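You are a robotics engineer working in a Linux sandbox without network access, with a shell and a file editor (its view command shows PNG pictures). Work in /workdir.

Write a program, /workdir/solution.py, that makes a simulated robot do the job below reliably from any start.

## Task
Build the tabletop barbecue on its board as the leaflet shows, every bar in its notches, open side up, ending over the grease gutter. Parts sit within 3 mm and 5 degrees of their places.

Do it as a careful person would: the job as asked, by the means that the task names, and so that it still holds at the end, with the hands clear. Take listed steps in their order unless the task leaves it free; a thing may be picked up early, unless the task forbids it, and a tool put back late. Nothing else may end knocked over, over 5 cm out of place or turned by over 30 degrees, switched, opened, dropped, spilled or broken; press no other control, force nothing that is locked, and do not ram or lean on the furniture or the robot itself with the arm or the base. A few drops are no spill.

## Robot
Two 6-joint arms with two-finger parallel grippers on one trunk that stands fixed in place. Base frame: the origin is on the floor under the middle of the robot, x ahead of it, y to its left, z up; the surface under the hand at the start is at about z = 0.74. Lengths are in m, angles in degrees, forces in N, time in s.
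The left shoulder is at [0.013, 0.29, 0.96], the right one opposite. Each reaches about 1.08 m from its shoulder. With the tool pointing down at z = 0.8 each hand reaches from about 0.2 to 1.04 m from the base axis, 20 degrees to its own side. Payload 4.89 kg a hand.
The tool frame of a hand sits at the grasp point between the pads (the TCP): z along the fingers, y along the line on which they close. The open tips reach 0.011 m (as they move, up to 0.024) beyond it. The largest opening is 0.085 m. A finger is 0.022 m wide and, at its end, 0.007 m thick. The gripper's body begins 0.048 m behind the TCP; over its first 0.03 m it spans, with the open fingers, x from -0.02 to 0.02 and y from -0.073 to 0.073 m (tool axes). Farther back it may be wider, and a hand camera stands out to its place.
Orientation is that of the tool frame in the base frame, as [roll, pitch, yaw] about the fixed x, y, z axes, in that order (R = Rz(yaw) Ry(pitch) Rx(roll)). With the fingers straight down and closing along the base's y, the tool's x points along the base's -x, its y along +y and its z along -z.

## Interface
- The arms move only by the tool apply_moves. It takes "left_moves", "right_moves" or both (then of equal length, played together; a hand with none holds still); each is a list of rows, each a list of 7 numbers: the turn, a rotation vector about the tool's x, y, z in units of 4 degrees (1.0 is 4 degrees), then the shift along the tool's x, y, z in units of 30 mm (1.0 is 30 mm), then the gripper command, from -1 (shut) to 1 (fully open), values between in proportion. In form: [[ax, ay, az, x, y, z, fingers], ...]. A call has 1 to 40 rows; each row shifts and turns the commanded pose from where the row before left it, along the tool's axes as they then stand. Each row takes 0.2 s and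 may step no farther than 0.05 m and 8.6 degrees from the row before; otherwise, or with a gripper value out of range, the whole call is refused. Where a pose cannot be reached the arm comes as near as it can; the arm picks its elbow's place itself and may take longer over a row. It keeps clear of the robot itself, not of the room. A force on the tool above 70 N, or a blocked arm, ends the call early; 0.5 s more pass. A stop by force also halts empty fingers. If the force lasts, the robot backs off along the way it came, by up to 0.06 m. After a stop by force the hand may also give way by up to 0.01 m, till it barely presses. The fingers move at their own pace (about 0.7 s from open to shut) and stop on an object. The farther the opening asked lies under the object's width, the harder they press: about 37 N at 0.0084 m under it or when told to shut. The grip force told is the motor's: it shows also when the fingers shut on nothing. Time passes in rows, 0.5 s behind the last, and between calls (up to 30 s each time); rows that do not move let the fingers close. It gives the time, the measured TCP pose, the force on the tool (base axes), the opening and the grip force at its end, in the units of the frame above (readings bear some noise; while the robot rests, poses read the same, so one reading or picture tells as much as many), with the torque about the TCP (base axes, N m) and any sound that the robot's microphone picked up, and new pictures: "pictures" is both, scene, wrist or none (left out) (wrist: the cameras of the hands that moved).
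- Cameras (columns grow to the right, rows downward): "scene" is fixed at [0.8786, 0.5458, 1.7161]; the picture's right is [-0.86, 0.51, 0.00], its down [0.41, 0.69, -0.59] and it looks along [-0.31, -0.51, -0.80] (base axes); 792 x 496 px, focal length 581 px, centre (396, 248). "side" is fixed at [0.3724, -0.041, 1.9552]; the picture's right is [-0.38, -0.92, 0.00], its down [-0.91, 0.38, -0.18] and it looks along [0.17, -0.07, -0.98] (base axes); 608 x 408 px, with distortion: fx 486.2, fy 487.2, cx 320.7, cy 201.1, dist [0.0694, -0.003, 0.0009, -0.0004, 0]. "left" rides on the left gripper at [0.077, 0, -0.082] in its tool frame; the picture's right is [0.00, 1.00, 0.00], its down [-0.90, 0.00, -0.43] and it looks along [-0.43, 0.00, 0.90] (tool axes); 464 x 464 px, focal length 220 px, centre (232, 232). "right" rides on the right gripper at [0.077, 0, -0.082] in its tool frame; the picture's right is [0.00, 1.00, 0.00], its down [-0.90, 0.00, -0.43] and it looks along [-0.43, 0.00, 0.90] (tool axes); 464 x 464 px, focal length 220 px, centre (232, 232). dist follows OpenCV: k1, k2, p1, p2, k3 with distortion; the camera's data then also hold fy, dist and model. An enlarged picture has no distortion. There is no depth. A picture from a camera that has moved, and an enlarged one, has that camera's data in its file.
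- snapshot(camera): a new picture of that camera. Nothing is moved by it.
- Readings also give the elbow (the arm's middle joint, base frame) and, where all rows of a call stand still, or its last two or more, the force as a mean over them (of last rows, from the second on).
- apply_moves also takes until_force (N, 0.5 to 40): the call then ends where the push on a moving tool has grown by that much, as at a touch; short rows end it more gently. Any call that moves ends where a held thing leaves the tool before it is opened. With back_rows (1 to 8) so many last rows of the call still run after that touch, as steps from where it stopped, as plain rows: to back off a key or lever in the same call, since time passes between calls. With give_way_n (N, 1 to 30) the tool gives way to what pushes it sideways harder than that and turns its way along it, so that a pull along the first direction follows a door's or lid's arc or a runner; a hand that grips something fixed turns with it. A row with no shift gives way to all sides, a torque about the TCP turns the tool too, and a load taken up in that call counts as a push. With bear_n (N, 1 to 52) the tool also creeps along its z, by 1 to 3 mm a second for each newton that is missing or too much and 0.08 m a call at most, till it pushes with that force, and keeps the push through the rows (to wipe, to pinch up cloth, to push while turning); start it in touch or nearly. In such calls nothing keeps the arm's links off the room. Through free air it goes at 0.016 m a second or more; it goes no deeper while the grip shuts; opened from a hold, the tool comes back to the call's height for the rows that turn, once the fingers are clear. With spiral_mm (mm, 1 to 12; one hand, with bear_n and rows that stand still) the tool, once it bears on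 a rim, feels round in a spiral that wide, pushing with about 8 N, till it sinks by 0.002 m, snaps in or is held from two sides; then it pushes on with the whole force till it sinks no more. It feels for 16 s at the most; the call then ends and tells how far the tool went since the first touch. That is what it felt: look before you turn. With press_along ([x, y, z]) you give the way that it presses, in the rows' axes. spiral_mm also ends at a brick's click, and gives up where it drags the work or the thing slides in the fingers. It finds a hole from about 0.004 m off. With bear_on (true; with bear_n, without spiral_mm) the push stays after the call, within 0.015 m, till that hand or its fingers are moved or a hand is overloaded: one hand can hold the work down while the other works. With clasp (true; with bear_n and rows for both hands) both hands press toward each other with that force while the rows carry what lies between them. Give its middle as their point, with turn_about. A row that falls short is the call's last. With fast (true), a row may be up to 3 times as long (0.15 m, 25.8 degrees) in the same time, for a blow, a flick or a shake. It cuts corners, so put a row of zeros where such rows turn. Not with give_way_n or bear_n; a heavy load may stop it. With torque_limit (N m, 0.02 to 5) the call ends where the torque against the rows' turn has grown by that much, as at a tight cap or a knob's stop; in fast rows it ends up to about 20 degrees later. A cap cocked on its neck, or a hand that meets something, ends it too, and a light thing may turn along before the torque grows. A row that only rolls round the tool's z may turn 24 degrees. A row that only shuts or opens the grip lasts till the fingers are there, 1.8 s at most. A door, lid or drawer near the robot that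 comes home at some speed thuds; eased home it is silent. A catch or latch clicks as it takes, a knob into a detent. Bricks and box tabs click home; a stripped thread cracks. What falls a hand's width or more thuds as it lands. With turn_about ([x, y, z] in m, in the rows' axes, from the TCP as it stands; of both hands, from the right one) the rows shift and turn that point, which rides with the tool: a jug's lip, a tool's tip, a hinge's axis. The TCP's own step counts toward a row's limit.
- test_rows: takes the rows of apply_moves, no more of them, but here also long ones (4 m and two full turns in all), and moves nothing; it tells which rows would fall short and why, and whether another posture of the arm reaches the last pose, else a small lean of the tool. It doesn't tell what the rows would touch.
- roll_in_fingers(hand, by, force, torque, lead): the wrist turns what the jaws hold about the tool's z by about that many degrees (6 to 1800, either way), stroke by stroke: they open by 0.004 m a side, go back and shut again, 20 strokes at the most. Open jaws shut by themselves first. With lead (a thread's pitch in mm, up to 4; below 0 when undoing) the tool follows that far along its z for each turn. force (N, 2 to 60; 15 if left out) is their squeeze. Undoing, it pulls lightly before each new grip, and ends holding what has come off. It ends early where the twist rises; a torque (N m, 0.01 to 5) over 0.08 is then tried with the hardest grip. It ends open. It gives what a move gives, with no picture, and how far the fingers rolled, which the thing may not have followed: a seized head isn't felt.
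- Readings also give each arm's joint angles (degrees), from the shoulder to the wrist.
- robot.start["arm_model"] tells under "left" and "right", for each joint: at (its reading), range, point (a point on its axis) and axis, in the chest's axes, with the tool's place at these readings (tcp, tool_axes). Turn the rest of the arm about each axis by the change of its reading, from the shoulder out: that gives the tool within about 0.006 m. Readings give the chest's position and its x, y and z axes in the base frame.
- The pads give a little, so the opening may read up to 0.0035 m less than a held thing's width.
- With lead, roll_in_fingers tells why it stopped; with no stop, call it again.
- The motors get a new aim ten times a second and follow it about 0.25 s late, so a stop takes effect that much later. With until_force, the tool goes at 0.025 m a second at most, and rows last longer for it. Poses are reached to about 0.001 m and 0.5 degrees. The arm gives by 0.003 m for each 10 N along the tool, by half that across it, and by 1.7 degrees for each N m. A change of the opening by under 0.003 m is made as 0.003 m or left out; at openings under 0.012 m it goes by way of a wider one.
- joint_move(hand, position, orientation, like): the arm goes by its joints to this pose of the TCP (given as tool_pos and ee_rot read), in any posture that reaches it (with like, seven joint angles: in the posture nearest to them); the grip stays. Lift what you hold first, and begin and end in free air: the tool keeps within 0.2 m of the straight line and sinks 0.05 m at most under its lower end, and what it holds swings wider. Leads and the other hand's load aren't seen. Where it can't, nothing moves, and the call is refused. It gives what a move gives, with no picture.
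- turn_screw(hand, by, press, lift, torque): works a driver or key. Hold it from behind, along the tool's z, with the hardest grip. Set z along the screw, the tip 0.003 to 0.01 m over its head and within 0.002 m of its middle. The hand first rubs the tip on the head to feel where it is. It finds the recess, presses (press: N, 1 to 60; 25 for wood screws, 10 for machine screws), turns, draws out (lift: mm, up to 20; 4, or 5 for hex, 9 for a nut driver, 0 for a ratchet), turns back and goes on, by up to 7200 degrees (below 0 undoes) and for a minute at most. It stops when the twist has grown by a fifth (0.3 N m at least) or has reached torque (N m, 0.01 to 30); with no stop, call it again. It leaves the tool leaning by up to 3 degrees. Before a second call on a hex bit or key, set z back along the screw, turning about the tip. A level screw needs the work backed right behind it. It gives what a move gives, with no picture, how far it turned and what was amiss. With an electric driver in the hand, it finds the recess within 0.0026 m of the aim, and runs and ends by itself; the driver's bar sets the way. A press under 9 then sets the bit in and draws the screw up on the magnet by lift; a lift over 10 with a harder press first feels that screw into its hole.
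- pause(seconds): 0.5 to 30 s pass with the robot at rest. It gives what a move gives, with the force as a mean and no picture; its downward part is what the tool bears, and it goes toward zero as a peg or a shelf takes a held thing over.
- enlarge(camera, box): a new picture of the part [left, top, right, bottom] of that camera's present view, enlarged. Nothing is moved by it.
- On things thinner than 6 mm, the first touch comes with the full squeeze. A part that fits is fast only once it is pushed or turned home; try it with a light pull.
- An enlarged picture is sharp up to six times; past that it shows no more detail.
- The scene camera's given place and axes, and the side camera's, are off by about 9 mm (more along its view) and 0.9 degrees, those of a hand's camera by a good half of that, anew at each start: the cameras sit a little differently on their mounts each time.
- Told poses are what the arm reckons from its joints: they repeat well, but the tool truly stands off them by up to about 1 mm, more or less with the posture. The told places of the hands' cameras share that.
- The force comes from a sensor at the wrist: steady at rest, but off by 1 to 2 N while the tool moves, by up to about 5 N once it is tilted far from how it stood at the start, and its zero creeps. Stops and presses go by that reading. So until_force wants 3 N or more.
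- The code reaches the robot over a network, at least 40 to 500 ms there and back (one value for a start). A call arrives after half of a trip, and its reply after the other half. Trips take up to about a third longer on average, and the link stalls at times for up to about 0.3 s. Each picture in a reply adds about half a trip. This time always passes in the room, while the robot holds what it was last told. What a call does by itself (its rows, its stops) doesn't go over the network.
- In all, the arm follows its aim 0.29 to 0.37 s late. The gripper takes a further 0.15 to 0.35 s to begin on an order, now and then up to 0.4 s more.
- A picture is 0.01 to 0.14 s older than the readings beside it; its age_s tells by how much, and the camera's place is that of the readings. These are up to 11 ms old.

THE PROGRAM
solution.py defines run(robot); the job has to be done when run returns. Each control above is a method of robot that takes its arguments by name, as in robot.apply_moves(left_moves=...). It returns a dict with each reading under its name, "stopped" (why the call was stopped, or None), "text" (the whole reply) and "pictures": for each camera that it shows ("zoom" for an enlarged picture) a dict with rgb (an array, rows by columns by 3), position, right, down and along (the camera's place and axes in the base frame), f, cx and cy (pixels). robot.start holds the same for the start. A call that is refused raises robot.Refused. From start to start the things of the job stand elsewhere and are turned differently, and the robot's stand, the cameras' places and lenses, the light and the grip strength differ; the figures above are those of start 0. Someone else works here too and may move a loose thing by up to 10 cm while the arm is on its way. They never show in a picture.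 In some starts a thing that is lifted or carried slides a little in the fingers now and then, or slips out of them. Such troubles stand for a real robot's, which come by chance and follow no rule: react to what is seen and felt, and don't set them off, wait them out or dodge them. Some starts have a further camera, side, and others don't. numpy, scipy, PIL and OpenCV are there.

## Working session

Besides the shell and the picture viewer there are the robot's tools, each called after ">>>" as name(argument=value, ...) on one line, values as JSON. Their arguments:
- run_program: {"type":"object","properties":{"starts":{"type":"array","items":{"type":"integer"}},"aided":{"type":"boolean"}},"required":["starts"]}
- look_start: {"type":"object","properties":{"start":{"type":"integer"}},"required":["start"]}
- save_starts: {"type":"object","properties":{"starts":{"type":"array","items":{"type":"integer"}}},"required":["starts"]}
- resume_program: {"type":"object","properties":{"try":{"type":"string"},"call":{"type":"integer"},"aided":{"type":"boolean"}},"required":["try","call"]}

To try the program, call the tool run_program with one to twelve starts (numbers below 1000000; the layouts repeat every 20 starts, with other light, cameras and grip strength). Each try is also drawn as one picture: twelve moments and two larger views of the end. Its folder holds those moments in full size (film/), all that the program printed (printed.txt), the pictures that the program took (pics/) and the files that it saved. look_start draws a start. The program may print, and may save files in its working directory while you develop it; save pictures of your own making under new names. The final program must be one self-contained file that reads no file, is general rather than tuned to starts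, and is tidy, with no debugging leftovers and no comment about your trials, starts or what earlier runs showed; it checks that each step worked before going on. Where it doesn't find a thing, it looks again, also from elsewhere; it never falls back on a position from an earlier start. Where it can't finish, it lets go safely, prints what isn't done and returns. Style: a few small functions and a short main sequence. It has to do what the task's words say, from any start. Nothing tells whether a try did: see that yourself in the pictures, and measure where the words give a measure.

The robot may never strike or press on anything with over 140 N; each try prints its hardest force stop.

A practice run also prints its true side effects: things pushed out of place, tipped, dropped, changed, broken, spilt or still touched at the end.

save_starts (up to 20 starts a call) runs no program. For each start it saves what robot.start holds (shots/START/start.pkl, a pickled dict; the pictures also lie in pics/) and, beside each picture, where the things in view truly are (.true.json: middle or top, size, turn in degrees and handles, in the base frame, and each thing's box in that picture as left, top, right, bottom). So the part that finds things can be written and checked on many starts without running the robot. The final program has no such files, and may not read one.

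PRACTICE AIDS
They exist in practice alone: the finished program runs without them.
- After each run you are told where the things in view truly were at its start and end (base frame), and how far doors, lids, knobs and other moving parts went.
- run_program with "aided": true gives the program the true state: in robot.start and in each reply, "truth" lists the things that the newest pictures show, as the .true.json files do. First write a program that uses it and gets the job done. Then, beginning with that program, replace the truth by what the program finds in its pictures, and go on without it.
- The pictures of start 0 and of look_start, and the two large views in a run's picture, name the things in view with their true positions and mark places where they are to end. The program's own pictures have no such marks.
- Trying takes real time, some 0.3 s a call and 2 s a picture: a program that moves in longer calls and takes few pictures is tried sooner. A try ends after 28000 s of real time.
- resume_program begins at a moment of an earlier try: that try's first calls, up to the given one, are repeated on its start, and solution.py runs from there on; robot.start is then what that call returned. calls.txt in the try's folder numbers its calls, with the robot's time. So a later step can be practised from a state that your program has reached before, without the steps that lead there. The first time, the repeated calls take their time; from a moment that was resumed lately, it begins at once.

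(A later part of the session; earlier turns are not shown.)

```bash
cd /workdir && sed -n 1,256p src/c_vision.py; cat src/d_hand.py
```

```text
# ---------------------------------------------------------------- seeing

MOUNT = shift(0.077, 0, -0.082) @ turn("y", -25.42) @ turn("z", 90)
SLOPES = 12


def edge_field(image):
    """Edge strength (0 to 1) and doubled direction of a colour picture, as complex numbers."""
    detail = image - cv2.GaussianBlur(image, (0, 0), 4)
    slope = (cv2.Sobel(detail, -1, 1, 0) + 1j * cv2.Sobel(detail, -1, 0, 1)) / np.float32(8)
    plain = (cv2.Sobel(image, -1, 1, 0) + 1j * cv2.Sobel(image, -1, 0, 1)) / np.float32(8)
    light = cv2.GaussianBlur(image.mean(2), (0, 0), 2) + 25
    power = np.maximum((slope * plain.conj()).real.sum(2), 0) / light ** 2
    field = (plain ** 2).sum(2)
    field = cv2.GaussianBlur(field.real, (0, 0), 0.6) + 1j * cv2.GaussianBlur(field.imag, (0, 0), 0.6)
    return field / (abs(field) + 1e-6) * 1.3 * power / (power + 0.8 * cv2.GaussianBlur(power, (0, 0), 2.5) + 0.04 ** 2)


def sample(image, pixels, smooth=cv2.INTER_LINEAR):
    return cv2.remap(image, pixels.astype(np.float32), None, smooth, borderMode=cv2.BORDER_REPLICATE)


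class View:
    """A picture from a hand's camera. It follows that hand's camera calibration."""

    def __init__(self, picture, hand):
        self.hand, self.tool, self.thinned = hand, hand.pose, False
        self.grippers = [(hand_shape(round(each.width / MM)), each.pose) for each in (hand, hand.partner)]
        self.focal, self.centre = picture["f"], np.array([picture["cx"], picture["cy"]]) - 0.5
        self.image = cv2.GaussianBlur(picture["rgb"].astype(np.float32), (0, 0), 0.7)
        self.size = np.array(self.image.shape[1::-1])
        self.redness = np.log((self.image[..., 0] + 8) / (self.image[..., 1] + 8))

    @property
    def camera(self):
        return self.tool @ self.hand.mount

    def edges(self):
        """One map of edge strength for each direction."""
        field = edge_field(self.image)
        turns = np.exp(-2j * np.pi * np.arange(SLOPES) / SLOPES).astype(np.complex64)
        return np.array([np.clip(2 * (field * t).real - abs(field), 0, 1) * 255 for t in turns], np.uint8)

    def project(self, points):
        """Pixels of points that are given in the camera's frame."""
        return points[..., :2] / np.maximum(points[..., 2:], 0.005) * self.focal + self.centre

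    def shows(self, points, others):
        pixels = self.project(apply(inv(self.camera), points))
        shown = ((pixels > 2) & (pixels < self.size - 3)).all(1)
        for shape, pose in [*self.grippers, *others]:
            frame = self.project(apply(inv(self.camera) @ pose, shape.corners))
            doubt = shown & ((pixels > frame.min(0)) & (pixels < frame.max(0))).all(1)
            if doubt.any():
                shown[doubt] = ~shape.hides(apply(inv(pose), self.camera[:3, 3]), apply(inv(pose), points[doubt]))
        return shown

    def without(self, things):
        """A copy that lacks the edges which the things account for."""
        view = copy.copy(self)
        view.edges, view.thinned = self.edges.copy(), True
        for sketch, slope in itertools.product([Sketch(self, *thing, (), 4000) for thing in things], range(SLOPES)):
            cv2.polylines(view.edges[slope], sketch.strokes[(sketch.slopes - slope + 2) % SLOPES < 5], False, 0, 4)
        return view


class Sketch:
    """The edges and surface spots of a thing that one view should show at a pose."""

    def __init__(self, view, kind, pose, others, most=400):
        self.view, self.kind, self.pose, self.solids = view, kind, pose, [(kind, pose), *others]
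        self.seen = seen = inv(view.camera) @ pose
        eye = inv(seen)[:3, 3]
        index = kind.outline(eye, most)
        index = index[view.shows(apply(pose, kind.points[index]), self.solids)]
        self.points = kind.points[index]
        self.pixels = view.project(apply(seen, self.points))
        runs = view.project(apply(seen, self.points + kind.tangents[index] * kind.lengths[index, None])) - self.pixels
        self.strokes = np.rint(np.stack([self.pixels - runs / 2, self.pixels + runs / 2], 1)).astype(np.int32)
        self.along = unit(runs)
        self.across = self.along[:, ::-1] * (1, -1)
        self.slopes = np.round(np.arctan2(*self.across.T[::-1]) / np.pi * SLOPES).astype(int) % SLOPES
        self.weights = norm(runs, axis=1) * kind.rarity[index]
        self.facing = (unit(eye - kind.spots[:800]) * kind.spot_normals[:800]).sum(1)
        spots = kind.spots[:800][(self.facing > 0.2) & (kind.spot_normals[:800] @ pose[2, :3] > 0.5)][:most // 4]
        self.spots = spots[view.shows(apply(pose, spots), self.solids)]

    def coverage(self):
        """The share of the picture's edges on the thing that the sketch accounts for."""
        view, index = self.view, np.flatnonzero(self.facing > 0)
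        index = index[view.shows(apply(self.pose, self.kind.spots[index]), self.solids)]
        u, v = np.rint(view.project(apply(self.seen, self.kind.spots[index]))).astype(int).T
        drawing = cv2.polylines(np.ones(view.size[::-1], np.uint8), self.strokes, False, 0)
        strengths = view.edges[:, v, u].max(0) * self.facing[index]
        return strengths @ (cv2.distanceTransform(drawing, cv2.DIST_L2, 3)[v, u] < 1.8) / (strengths.sum() + 1)

    def support(self, poses, slack=0):
        """For each pose, the share of edges found in the picture and of spots with the right tint."""
        view = self.view
        seen = (inv(view.camera) @ poses).astype(np.float32)

        def cells(points):
            pixels = view.project(points.astype(np.float32) @ seen[:, :3, :3].transpose(0, 2, 1) + seen[:, None, :3, 3])
            return np.clip(np.rint(pixels), 0, view.size - 1).astype(int).transpose(2, 0, 1)

        u, v = cells(self.points)
        found = view.edges[self.slopes, v, u]
        for step in (-slack, slack) if slack else ():
            du, dv = np.rint(self.across * step).astype(int).T
            found = np.maximum(found, view.edges[self.slopes, (v + dv) % view.size[1], (u + du) % view.size[0]])
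        u, v = cells(self.spots)
        right = self.kind.has_tint(view.redness[v, u] - view.hand.table_redness)
        return np.array([found @ self.weights / self.weights.sum() / 255, (right.sum(1) + 0.5) / (len(self.spots) + 0.5)])

    def snap(self, reach):
        """Find the nearest picture edge across each drawn edge, within reach pixels."""
        steps = np.arange(-reach - 1, reach + 1.01, 0.5)
        lines = self.pixels[:, None] + self.across[:, None] * steps[:, None]
        colours = sum(sample(self.view.image, lines + s * self.along[:, None], cv2.INTER_CUBIC) for s in (-1.5, 0, 1.5))
        slope = norm(colours[:, 2:] - colours[:, :-2], axis=2) / (colours.mean((1, 2))[:, None] + 75)
        before, at, after, steps = slope[:, :-2], slope[:, 1:-1], slope[:, 2:], steps[2:-2]
        merit = ((at > before) & (at >= after) & (at > 0.03)) * at / (at + 0.08)
        best = np.arange(len(at)), (merit * np.exp(-(1.3 * steps / reach) ** 2)).argmax(1)
        bend = np.minimum(before[best] - 2 * at[best] + after[best], -1e-6)
        offsets = steps[best[1]] + np.clip((before[best] - after[best]) / bend / 4, -0.5, 0.5)
        self.found, self.trust = self.pixels + self.across * offsets[:, None], merit[best]

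    def misses(self, seen):
        return ((self.view.project(apply(seen, self.points)) - self.found) * self.across).sum(1)


def sketches_of(kind, pose, views, others, most=400):
    return [s for s in (Sketch(view, kind, pose, others, most) for view in views) if len(s.points) > 12]


def support(sketches, poses, slack=0):
    return np.average([s.support(poses, slack) for s in sketches], 0, [s.weights.sum() for s in sketches])


def likeness(kind, pose, views, others=(), unseen=0.0):
    """From 0 to 1: how well the views bear out that such a thing is at that pose."""
    sketches = sketches_of(kind, pose, views, others)
    if not sketches:
        return unseen
    edges, tint = support(sketches, pose[None], 1)[:, 0]
    return edges * min(1.0, 0.25 + tint)


def solve_step(sketches, seen_at, x, reach):
    """One robust Gauss-Newton step on x (in units of its leeway); seen_at(sketch, x) is the pose in the camera."""
    system, pull = np.eye(len(x)) * 4, x * 4
    for sketch in sketches:
        sketch.snap(reach)
        misses = sketch.misses(seen_at(sketch, x))
        slopes = np.array([sketch.misses(seen_at(sketch, x + dx)) - misses for dx in np.eye(len(x)) * 1e-3]) / 1e-3
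        weights = sketch.trust / (1 + (3 * misses / reach) ** 2) * 40 * sketch.weights / sketch.weights.sum()
        system, pull = system + (slopes * weights) @ slopes.T, pull + (slopes * weights) @ misses
    return x - np.linalg.solve(system, pull)


def leeway(x=0, y=0, z=0, roll=0, pitch=0, yaw=0):
    """How far a pose may be off, from mm and degrees."""
    return np.r_[np.array([x, y, z]) * MM, np.radians([roll, pitch, yaw])]


def fit(kind, guess, views, room, others=(), pivot=None, crowd=600):
    """The pose near guess that matches the views best. room is its leeway in the pivot's frame."""
    pivot = guess @ kind.middle if pivot is None else pivot
    random, x = np.random.default_rng(0), np.zeros(6)

    def pose_at(x):
        return pivot @ twist(x * room) @ inv(pivot) @ guess

    sketches = sketches_of(kind, guess, views, others, 200)
    if sketches and crowd:
        tries = np.vstack([x, random.uniform(-1, 1, (crowd, 6)), random.normal(0, 0.25, (crowd // 2, 6))])
        for spread in (0.25, 0.15, 0.08, 0.04, 0.02, 0):
            edges, tint = support(sketches, pose_at(tries))
            best = tries[np.argsort(0.01 * (tries ** 2 * (room > 0)).sum(1) - edges - 0.5 * tint)[:12]]
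            tries = np.vstack([best, best.repeat(crowd // 24, 0) + random.normal(0, spread, (crowd // 24 * 12, 6))])
        x = best[0]
    for reach in (3, 2, 2):
        sketches = sketches_of(kind, pose_at(x), views, others)
        x = solve_step(sketches, lambda s, x: inv(s.view.camera) @ pose_at(x), x, reach)
    return pose_at(x)


def match(kind, trials, views, others, **options):
    """The merit and pose of the best fit. Each trial is a guess, its leeway and a handicap."""
    finds = []
    for guess, room, handicap in trials:
        pose = fit(kind, guess, views, room, others, **options)
        sketches = sketches_of(kind, pose, views, others, 2000) if kind in ROLLS else []
        coverage = np.average([s.coverage() for s in sketches], 0, [s.weights.sum() for s in sketches]) if sketches else 1
        finds.append((likeness(kind, pose, views, others) * coverage - handicap, pose))
    return max(finds, key=lambda find: find[0])


def bare_redness(views):
    """The redness of the bare table: the commonest in views of it."""
    counts, bounds = np.histogram([view.redness[:view.size[1] // 2] for view in views], 200, (-1, 1))
    return bounds[np.convolve(counts, np.hanning(7), "same").argmax()] + 0.005


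def calibrate(hand, views, board):
    """Find how the hand's camera sits on its mount from views of the board; returns the board's pose."""
    room = np.r_[leeway(20, 20, 20, 2, 2, 2), leeway(30, 30, yaw=10)]
    x = np.zeros(12)

    def poses_at(x):
        return MOUNT @ twist((x * room)[:6]), board @ twist((x * room)[6:])

    def seen_at(sketch, x):
        mount, pose = poses_at(x)
        return inv(sketch.view.tool @ mount) @ pose

    for reach in (20, 16, 12, 10, 8, 6, 4, 3, 2, 2):
        x = solve_step(sketches_of(BOARD, poses_at(x)[1], views, ()), seen_at, x, reach)
        hand.mount = poses_at(x)[0]
    return poses_at(x)[1]


class Chart:
    """The views merged into maps of a part of the table as seen from above."""

    CELL = 2.5 * MM

    def __init__(self, views, centre=(0.7, 0.0), cells=(400, 720)):
        self.views, self.levels, self.centre, self.cells = views, {}, centre, cells
        self.corner = np.array(centre) - np.array(cells) * self.CELL / 2

    def level(self, height):
        """Edges and tint as they are if everything lies at that height."""
        key = round(height / (6 * MM))
        if key not in self.levels:
            grid = np.dstack([*(np.indices(self.cells) * self.CELL + self.corner[:, None, None]),
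                              np.full(self.cells, height)]).astype(np.float32)
            edges, tint, total = 0, -1e-3, 1e-3
            for view in self.views:
                points = cv2.transform(grid, inv(view.camera)[:3])
                pixels = view.project(points)
                clear = np.zeros(view.size[::-1], np.float32)
                clear[3:-3, 3:-3] = 1
                for triangle in view.project(apply(inv(view.hand.mount), view.grippers[0][0].triangles)):
                    cv2.fillConvexPoly(clear, triangle.astype(np.int32), 0)
                weight = sample(cv2.erode(clear, np.ones((9, 9))), pixels) / (points ** 2).sum(2) ** 4
                kept = sample(np.float32(view.edges.max(0) > 20), pixels) if view.thinned else 1
                edges = edges + weight * kept * edge_field(sample(view.image, pixels))
                tint, total = tint + weight * (sample(view.redness, pixels) - view.hand.table_redness), total + weight
            self.levels[key] = edges / total, tint / total
        return self.levels[key]

    def table_top(self):


# ---------------------------------------------------------------- moving

STRETCH, FOLD, ROLL = 0.812, 0.27, 170
BACK, RISE = shift(z=-0.045), shift(z=0.045)


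class Mishap(Exception):
    """A step did not go as planned."""


class Hand:
    """One arm with its gripper and camera.

    load: the thing in the fingers; held: its pose in the tool frame; poise: a tool pose in which it lies level.
    """

    def __init__(self, robot, side):
        self.robot, self.side, self.sign = robot, side, 1 if side == "left" else -1
        self.base = np.add(robot.start["chest position"], robot.start["arm_model"][side]["point"][0])
        self.rest = shift(0.42, 0.58 * self.sign, 1.04) @ DOWN
        self.mount, self.table_redness, self.opening = MOUNT, 0.0, WIDE
        self.partner = self.load = self.held = self.grip = self.poise = None
        self.read(robot.start)

    def read(self, reply):
        self.pose = shift(*reply[f"{self.side}_tool_pos"]) @ turn("xyz", reply[f"{self.side}_ee_rot"])
        self.width, self.reply = reply[f"{self.side}_grip_width"], reply
        if self.load:
            self.load.pose = self.pose @ self.held

    def boxes(self):
        """The boxes that the gripper and its load take up."""
        if not self.load:
            return hand_boxes(self.width)
        corners = apply(self.held, self.load.kind.corners) / MM
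        return np.vstack([hand_boxes(self.width), np.c_[corners.min(0), corners.max(0)].ravel()])

    def wrist(self, pose):
        """The tool's pose with the last joint at zero, and the places of the three wrist joints."""
        along = unit(pose[:3, 2])
        centre = pose[:3, 3] - 0.242 * along
        x, y, _ = centre - self.base
        bearing = np.arctan2(y, x) + self.sign * np.arcsin(0.134 / max(np.hypot(x, y), 0.134))
        sideways = np.array([-np.sin(bearing), np.cos(bearing), 0])
        back = unit(np.cross(sideways, along))
        neutral = shift(*pose[:3, 3])
        neutral[:3, :3] = np.array([back, np.cross(along, back), along]).T
        return neutral, np.cumsum([centre, 0.1 * back, 0.134 * self.sign * sideways], 0)

    def bones(self, pose):
        """Points along the tool, the wrist and the forearm."""
        joints = self.wrist(pose)[1]
        forearm = np.linspace(joints[2], self.base + 0.4 * UP, 6)[1:3]
        return np.vstack([apply(pose, [(0, 0, 0), (0.03, 0, -0.11)]), joints, forearm])

    def posture(self, pose):
        """How far the arm is stretched (m) and its last joint is turned (degrees) at a pose."""
        neutral, joints = self.wrist(pose)
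        return norm(joints[2] - self.base), heading(neutral[:3, :3].T @ pose[:3, :3])

    def outward(self, pose):
        """From the shoulder to the wrist, as seen from above."""
        return (pose[:3, 3] - 0.242 * pose[:3, 2] - self.base)[:2]

    def strain(self, pose, most_lean=52):
        """How awkward a pose is for the arm; infinite where it is out of reach."""
        stretch, roll = self.posture(pose)
        if not 0.2 < stretch < STRETCH or norm(self.outward(pose)) < FOLD or abs(roll) > ROLL or lean(pose @ DOWN) > most_lean:
            return np.inf
        return (stretch / STRETCH) ** 4 + (roll / ROLL) ** 2 / 2

    def within_reach(self, pose):
        while self.posture(pose)[0] > STRETCH:
            pose = shift(*unit(self.outward(pose)) * -3 * MM) @ pose
        return shift(*unit(self.outward(pose)) * max(0, FOLD - norm(self.outward(pose)))) @ pose

    def path(self, start, goal, stride):
        """Poses along a straight line; the last joint turns within its range."""
        first, last = self.posture(start)[1], self.posture(goal)[1]
        count = int(max(apart(start, goal)[0] / stride, abs(last - first) / 8)) + 1
        while True:
            poses = [self.wrist(start + (goal - start) * s)[0] @ turn("z", first + (last - first) * s)
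                     for s in np.linspace(0, 1, count + 1)]
            if all(apart(a, b)[1] < 8.4 for a, b in zip(poses, poses[1:])):
                return poses[1:]
            count += 1

    def send(self, steps, **options):
        """Play steps and tell whether they ran to their end. Any stop but a wanted touch is a mishap."""
        rows = [[*Rotation.from_matrix(step[:3, :3]).as_rotvec(degrees=True) / 4, *step[:3, 3] / 0.03,
                 2 * self.opening / WIDE - 1] for step in steps]
        for first in range(0, len(rows), 40):
            moves = {f"{self.side}_moves": np.array(rows[first:first + 40]).tolist()}
            self.read(self.robot.apply_moves(**moves, **options))
            stop = self.reply["stopped"] or ""
            if self.load and self.width < MM:
                name, self.load = self.load.kind.name, None
                raise Mishap(f"the {name} slipped out of the fingers")
            if "as was asked" in stop:
                return False
            if stop:
                raise Mishap(stop)
        return True

    def move(self, *goals, stride=0.04, **options):
        poses = [self.pose]
        for goal in goals:
            poses += self.path(poses[-1], goal, stride)
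        return self.send([inv(a) @ b for a, b in zip(poses, poses[1:])] + [SAME], **options)

    def feel(self, *goals, stride=4 * MM, force=5, **options):
        """Go through the goals, stopping at a touch; tells whether the way was free."""
        return self.move(*goals, stride=stride, until_force=force, **options)

    def lift(self, goal, **options):
        """Raise the load, stopping if it pulls harder than it weighs."""
        return self.feel(goal, stride=5 * MM, force=11 if self.load.kind is FIREBOX else 5, **options)

    def set_fingers(self, opening):
        if opening != self.opening:
            self.opening = opening
            self.send([SAME])

    def let_go(self, **options):
        """Open the fingers as far as they were before the grip, and draw them back."""
        self.load = None
        self.set_fingers(self.grip.opening)
        self.grip = None
        self.move(self.pose @ BACK, stride=0.01, **options)

    def view(self):
        """The picture that came with the last move, or else a new one."""
        if self.side not in (self.reply["pictures"] or {}):
            self.send([SAME], pictures="wrist")
        return View(self.reply["pictures"][self.side], self)

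    def close_up(self, thing):
        """An enlarged view of a thing."""
        seen = apply(inv(self.pose @ self.mount) @ thing.pose, thing.kind.corners)
        lens = self.robot.start["pictures"][self.side]
        pixels, size = seen[:, :2] / seen[:, 2:] * lens["f"] + (lens["cx"], lens["cy"]), len(lens["rgb"])
        half = int(min(size / 2, np.ptp(pixels, axis=0).max() / 2 + 35))
        u, v = np.clip((pixels.min(0) + pixels.max(0)) / 2, half, size - half).astype(int).tolist()
        reply = self.robot.enlarge(camera=self.side, box=[u - half, v - half, u + half, v + half])
        return View(reply["pictures"]["zoom"], self)
```

```bash
cd /workdir && cat src/e_scene.py src/f_plan.py
```

```text
# ---------------------------------------------------------------- what is on the table

KINDS = [LEAFLET, FIREBOX, GRATE, HOLDER, LEG, STAND, RAIL, GUTTER, RACK, BAR]
CREDIBLE = 0.42
LEDGES = TABLE + np.array([0, 12, 24, 86, 130, 145]) * MM


class Thing:
    """A thing on the table. Once it is built in, step tells as what."""

    def __init__(self, kind, pose):
        self.kind, self.pose, self.step = kind, pose, None

    def __iter__(self):
        return iter((self.kind, self.pose))

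    @property
    def centre(self):
        return (self.pose @ self.kind.middle)[:3, 3]


def overlap(a, b):
    """Whether two things would share some space, or are two guesses at the same thing."""
    points, slack = apply(inv(b.pose) @ a.pose, a.kind.spots[:200]), MM + 8 * MM * abs(b.pose[2, :3])
    points = points[((points > b.kind.corners.min(0) - slack) & (points < b.kind.corners.max(0) + slack)).all(1)]
    return len(points) > 70 if a.kind is b.kind else len(points) > 16 and b.kind.contains(points).sum() > 16


def covers(a, b):
    """Whether a lies over b, so that b cannot be lifted."""
    return a.centre[2] > b.centre[2] + 4 * MM and a.kind.hides(
        apply(inv(a.pose), b.centre + 9 * UP), apply(inv(a.pose) @ b.pose, b.kind.spots[:200]), 0).sum() > 6


def level_frame(kind, pose):
    """A level frame in the middle of a thing, with x along its length."""
    along = pose[:3, 2] if kind is LEG else pose[:3, 0]
    return shift(*(pose @ kind.middle)[:3, 3]) @ turn("z", np.degrees(np.arctan2(along[1], along[0])))


def rolled(kind, pose, degrees):
    return pose @ kind.middle @ turn("x", degrees) @ inv(kind.middle)


def trials_for(kind, pose, along, across):
    """Trials for a thing that lies as supposed, that leans on something, and that has rolled over."""
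    if kind is LEG and abs(pose[2, 2]) > 0.9:
        return [(pose, leeway(across, across), 0), (pose, leeway(across + 8, across + 8, 14, 25, 25), 0.07)]
    roll = {LEG: 0, RAIL: 45, GUTTER: 30}.get(kind, 15)
    return [(pose, leeway(along, across, yaw=4), 0),
            (pose, leeway(along + 8, across + 4, 14, roll, 30 if kind is LEG else 12, 6), 0.07),
            *((rolled(kind, pose, angle), leeway(along + 2, across + 2, 14, roll, 4, 4), 0.07)
              for angle in ROLLS.get(kind, ()))]


class Scene:
    """The things found so far, and the finds and grips that did not prove good."""

    def __init__(self):
        self.things, self.doubts, self.table = [], [], np.array([(0, -2), (2, -2), (2, 2), (0, 2)])

    @property
    def board(self):
        return self.every(BOARD)[0]

    def every(self, kind):
        return [thing for thing in self.things if thing.kind is kind]

    def besides(self, thing):
        return [other for other in self.things if other is not thing]

    def loose(self, step):
        """The parts for a step that are not built in, the best to take first."""
        place = self.seats(step)[0][:3, 3]

        def rank(thing):
            covered = any(covers(other, thing) for other in self.things)
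            in_the_way = covers(thing, self.board)
            return covered, not in_the_way, abs(thing.pose[2, 2]) < 0.95, norm(thing.centre - place)

        return sorted((thing for thing in self.every(step.kind) if not thing.step), key=rank)

    def doubted(self, pose):
        """How often something has gone wrong at a pose of a thing or of a gripper."""
        return sum(np.less(apart(pose, doubt), (0.012, 20)).all() for doubt in self.doubts)

    def base(self, step):
        return self.every(step.base)[0]

    def seats(self, step):
        """The poses in which a step's part sits in its place."""
        return [self.base(step).pose @ step.seat @ twin for twin in (BOARD if step.kind is FIREBOX else step.kind).twins]

    def open_steps(self):
        return [step for step in STEPS if not any(thing.step is step for thing in self.things)]

    def guesses(self, chart, kind, fallen):
        """Poses at which the chart suggests a thing: upright on the table or, if fallen, any way up on anything."""
        count, guesses = 2 * (kind.count - len(self.every(kind))) + 7, []
        faces = np.vstack([apply(pose, known.triangles) for known, pose in self.things])
        top = chart.mask([np.clip(self.table, self.table.min(0) + 0.02 * fallen, self.table.max(0) - 0.02 * fallen)])
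        if fallen:
            chart = Chart([view.without(self.things) for view in chart.views], chart.centre, chart.cells)
        for height in LEDGES if fallen else LEDGES[:{BAR: 2, LEG: 0, RAIL: 0}.get(kind, 1)]:
            free = top & ~chart.mask(faces[faces[..., 2].max(1) > height + 8 * MM])
            for rest in FALLEN.get(kind, [SAME]) if fallen else [SAME]:
                guesses += chart.guesses(kind, shift(z=height) @ rest, free, count + 40 * fallen)
        guesses = (pose for _, pose in sorted(guesses, key=lambda guess: -guess[0]) if not fallen or self.bears(kind, pose, 12 * MM))
        guesses = list(itertools.islice(guesses, 3 * count))
        return guesses + [guess @ HALF_TURN for guess in guesses if kind is FIREBOX]

    def bears(self, kind, pose, slack):
        """Whether the table or the known things hold a thing up on both sides of its middle."""
        points = apply(pose, kind.cloud)
        borne = (points[:, 2] < TABLE + slack) | (cKDTree(self.cloud()).query(points, distance_upper_bound=slack)[0] < 1)
        along = apply(inv(level_frame(kind, pose)), points[borne])[:, 0]
        return along.min(initial=1) < 0.015 and along.max(initial=-1) > -0.015

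    def examine(self, chart, kind, guesses, across, leaning):
        """The merits and things of those guesses that the views bear out."""
        for guess in guesses:
            views = chart.best_views(kind, guess)
            merit, pose = match(kind, trials_for(kind, guess, 12, across)[:1 + leaning], views, self.things,
                                pivot=level_frame(kind, guess))
            if likeness(kind, pose, views, self.things) > kind.sure:
                yield merit * 0.85 ** self.doubted(pose), Thing(kind, pose)

    def weigh(self, chart, finds):
        """Mark down finds that are barely in sight, that nothing bears, or whose edges belong to known things."""
        unexplained = functools.cache(lambda view: view.without(self.things))
        for merit, thing in finds:
            views, (kind, pose) = chart.best_views(*thing), thing
            in_sight = sum(view.shows(apply(pose, kind.spots[:60]), self.things).mean() for view in views)
            news = likeness(kind, pose, map(unexplained, views), self.things) / (likeness(kind, pose, views, self.things) + 1e-6)
            merit *= min(1, in_sight / 1.5) ** 2 * (0.35 + news) * (0.7 + 0.3 * self.bears(kind, pose, 7 * MM))
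            if merit > CREDIBLE:
                yield merit, thing

    def admit(self, finds, others):
        """Take up the best of the finds that collide with none of the others."""
        for _, thing in sorted(finds, key=lambda find: -find[0]):
            alike = self.every(thing.kind)
            if len(alike) < thing.kind.count and not any(overlap(thing, other) for other in others + alike):
                self.things.append(thing)

    def discover(self, chart, kind, fallen=False):
        """Add the missing things of a kind that the chart's views show, first those in their sockets."""
        if len(self.every(kind)) < kind.count:
            guesses = [pose @ socket for holder, pose in self.things for socket in SOCKETS.get((kind, holder), ())]
            finds = self.examine(chart, kind, guesses, 4, fallen)
            self.admit(self.weigh(chart, finds) if fallen else finds, [])
        if len(self.every(kind)) < kind.count:
            finds = self.examine(chart, kind, self.guesses(chart, kind, fallen), 7, fallen or kind is BAR)
            self.admit(self.weigh(chart, finds) if fallen else finds, self.things)

    def take_stock(self, chart):
        """Find all that is on the table besides the board; tells whether nothing is missing."""
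        self.table, self.things = chart.table_top(), self.every(BOARD)
        for kind in [*KINDS, RACK]:
            self.discover(chart, kind)
        # The bars give away the rack that they hide, and the rack tells best where the bars lie.
        self.things = [thing for thing in self.things if thing.kind is not BAR]
        self.discover(chart, BAR)
        return all(len(self.every(kind)) == kind.count for kind in KINDS)

    def refit(self, thing, views, trials, rigour=1.0, **options):
        """Correct a thing's pose; tells whether the views, and the newest by itself, show it there."""
        kind, others = thing.kind, self.besides(thing)
        pose = match(kind, trials, views, others, **{"pivot": level_frame(*thing), **options})[1]
        if min(likeness(kind, pose, views, others), 1.3 * likeness(kind, pose, views[-1:], others, unseen=1)) < kind.sure * rigour:
            return False
        thing.pose = pose
        return True

    def refine_base(self, step, views):
        """Like refit, for what a step's part goes onto. Its pose is already known closely."""
        base = self.base(step)
        room = leeway(3, 3, yaw=1) if step.base is BOARD else leeway(0.4, 0.4, yaw=0.2)
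        return self.refit(base, views, [(base.pose, room, 0)], 0.85, crowd=600 * (step.base is BOARD))

    def verify(self, thing, step, views, tolerance):
        """Note whether a part sits in the place of a step; tells whether the views show it near there at all."""
        kind = thing.kind
        thing.pose = seat = min(self.seats(step), key=lambda seat: apart(seat, thing.pose)[1])
        seen = self.refit(thing, views, [(*trial[:2], 1.4 * trial[2]) for trial in trials_for(kind, seat, 6, 4)])
        fits = seen and np.less(apart(seat @ kind.middle, thing.pose @ kind.middle), (tolerance, 3.5)).all()
        thing.step = step if fits else None
        return seen

    def follow_board(self, chart):
        """If the chart shows the board elsewhere, note that for all that is built on it too."""
        board, built = self.board, [thing for thing in self.things if thing.step]

        def merit(motion):
            pose = motion @ board.pose
            return likeness(BOARD, pose, chart.best_views(BOARD, pose), [(kind, motion @ at) for kind, at in built])

        motions = [fit(BOARD, guess, chart.best_views(BOARD, guess), leeway(8, 8, yaw=3)) @ twin @ inv(board.pose)
                   for _, guess in chart.guesses(BOARD, shift(z=TABLE), chart.mask([self.table]), 3) for twin in BOARD.twins]
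        motion = max((motion for motion in motions if motion[0, 0] >= 0), key=merit)
        if merit(motion) > max(BOARD.sure, merit(SAME)) + 0.12:
            for thing in [board, *built]:
                thing.pose = motion @ thing.pose

    def cloud(self, skip=None):
        return np.vstack([np.zeros((1, 3))] + [apply(pose, kind.cloud) for kind, pose in self.besides(skip)])

    def clearance(self, hand, tool, boxes, cloud):
        """The least gap between the room and an arm's wrist with the boxes that its tool carries."""
        low, high = boxes[:, ::2] * MM, boxes[:, 1::2] * MM
        joints, wall = hand.wrist(tool)[1], self.table[:, 0].max()
        centres = np.vstack([apply(tool, (low + high) / 2), joints])
        spans = np.vstack([(high - low) / 2 @ abs(tool[:3, :3]).T, np.full((3, 3), 0.075)])
        return min(gap(boxes, apply(inv(tool), cloud)), cdist(joints, cloud).min() - 0.075,
                   (centres - spans)[:, 2].min() - TABLE, wall - (centres + spans)[:, 0].max())


# ---------------------------------------------------------------- choosing grips

Carry = collections.namedtuple("Carry", "hand grip goal")


def cheapest_first(options):
    return sorted((option for option in options if option[0] < np.inf), key=lambda option: option[0])


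class Planner:
    """Chooses the hands and grips that bring a thing into the place of a step."""

    def __init__(self, scene, hands, thing, step):
        self.scene, self.hands, self.thing = scene, hands, thing
        self.seats, self.cloud = scene.seats(step), scene.cloud(thing)

    def reachable(self, hands, grips, poses, lift):
        """The costs and carries with which a hand reaches the thing at one of the poses, and above it."""
        options = []
        for hand, grip, pose in itertools.product(hands, grips, poses):
            tool = pose @ grip.pose
            if tool[2, 2] < -0.5:
                strain = max(map(hand.strain, (tool, tool @ BACK, shift(z=lift) @ tool)))
                options.append((strain + grip.cost / 2, Carry(hand, grip, pose)))
        return cheapest_first(options)

    def tightness(self, carry):
        """The cost of having little room for the fingers; infinite where there is none."""
        hand, grip, tool = carry.hand, carry.grip, carry.goal @ carry.grip.pose
        space = self.scene.clearance(hand, tool, hand_boxes(grip.opening), self.cloud)
        tip, half = tip_reach(grip.width) / MM, grip.opening / MM / 2
        between = gap(np.array([(-11, 11, -half, half, tip - 38, tip)]), apply(inv(tool), self.cloud))
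        if min(space, between) < -2.5 * MM:
            return np.inf
        return 1.5 * max(0.0, 1 - space / (4 * MM)) + 3 * self.scene.doubted(tool)

    def roomy(self, hand, poses, lift):
        options = self.reachable([hand], GRIPS[self.thing.kind], poses, lift)
        return cheapest_first((cost + self.tightness(carry), carry) for cost, carry in options)[:16]

    def direct(self):
        options = cheapest_first(
            (cost + more, take, put)
            for cost, take in self.reachable(self.hands, GRIPS[self.thing.kind], [self.thing.pose], 0.045)
            for more, put in self.reachable([take.hand], [take.grip], self.seats, 0.1))
        least, best = np.inf, None
        for cost, take, put in options:
            for carry in (take, put):
                cost += self.tightness(carry) if cost < least else 0
            if cost < least:
                least, best = cost, put
        return best

    def meeting(self, give, take):
        """The cost and the pose in the air at which one hand can pass the thing to the other."""
        giver = apply(inv(take.grip.pose) @ give.grip.pose, hand_cloud(give.grip.opening))
        space = gap(hand_boxes(take.grip.opening), giver)
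        axes = np.array([carry.grip.pose[:3, 2] for carry in (give, take)])
        if space < 4 * MM or abs(axes[0] @ axes[1]) > 0.75:
            return np.inf, None
        pose, aims = shift(0.52, 0, TABLE + 0.31), [(0.3, -0.75 * carry.hand.sign, -0.6) for carry in (give, take)]
        pose[:3, :3] = Rotation.align_vectors(aims, axes)[0].as_matrix()
        tools = [(carry.hand, pose @ carry.grip.pose) for carry in (give, take)]
        if cdist(*(hand.bones(tool)[1:] for hand, tool in tools)).min() < 0.15:
            return np.inf, None
        return sum(hand.strain(tool, 80) for hand, tool in tools) + 8 * MM / space, pose

    def hand_overs(self, hand, gives):
        """The costs of passing the thing on from a hand, each with the carries of the giver and the taker."""
        options = []
        for (cost, give), (more, take) in itertools.product(gives, self.roomy(hand.partner, self.seats, 0.1)):
            extra, pose = self.meeting(give, take)
            options.append((cost + more + extra, give._replace(goal=pose), take))
        return cheapest_first(options)

    def plan(self):
        """The carry that picks the thing up. It has no goal if the thing has to be gripped anew on its way."""
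        if carry := self.direct():
            return carry
        options = []
        for hand in self.hands:
            gives = self.roomy(hand, [self.thing.pose], 0.045)
            options += self.hand_overs(hand, gives) + [(cost + 20, give) for cost, give in gives]
        return cheapest_first(options)[0][1]._replace(goal=None) if options else None
```

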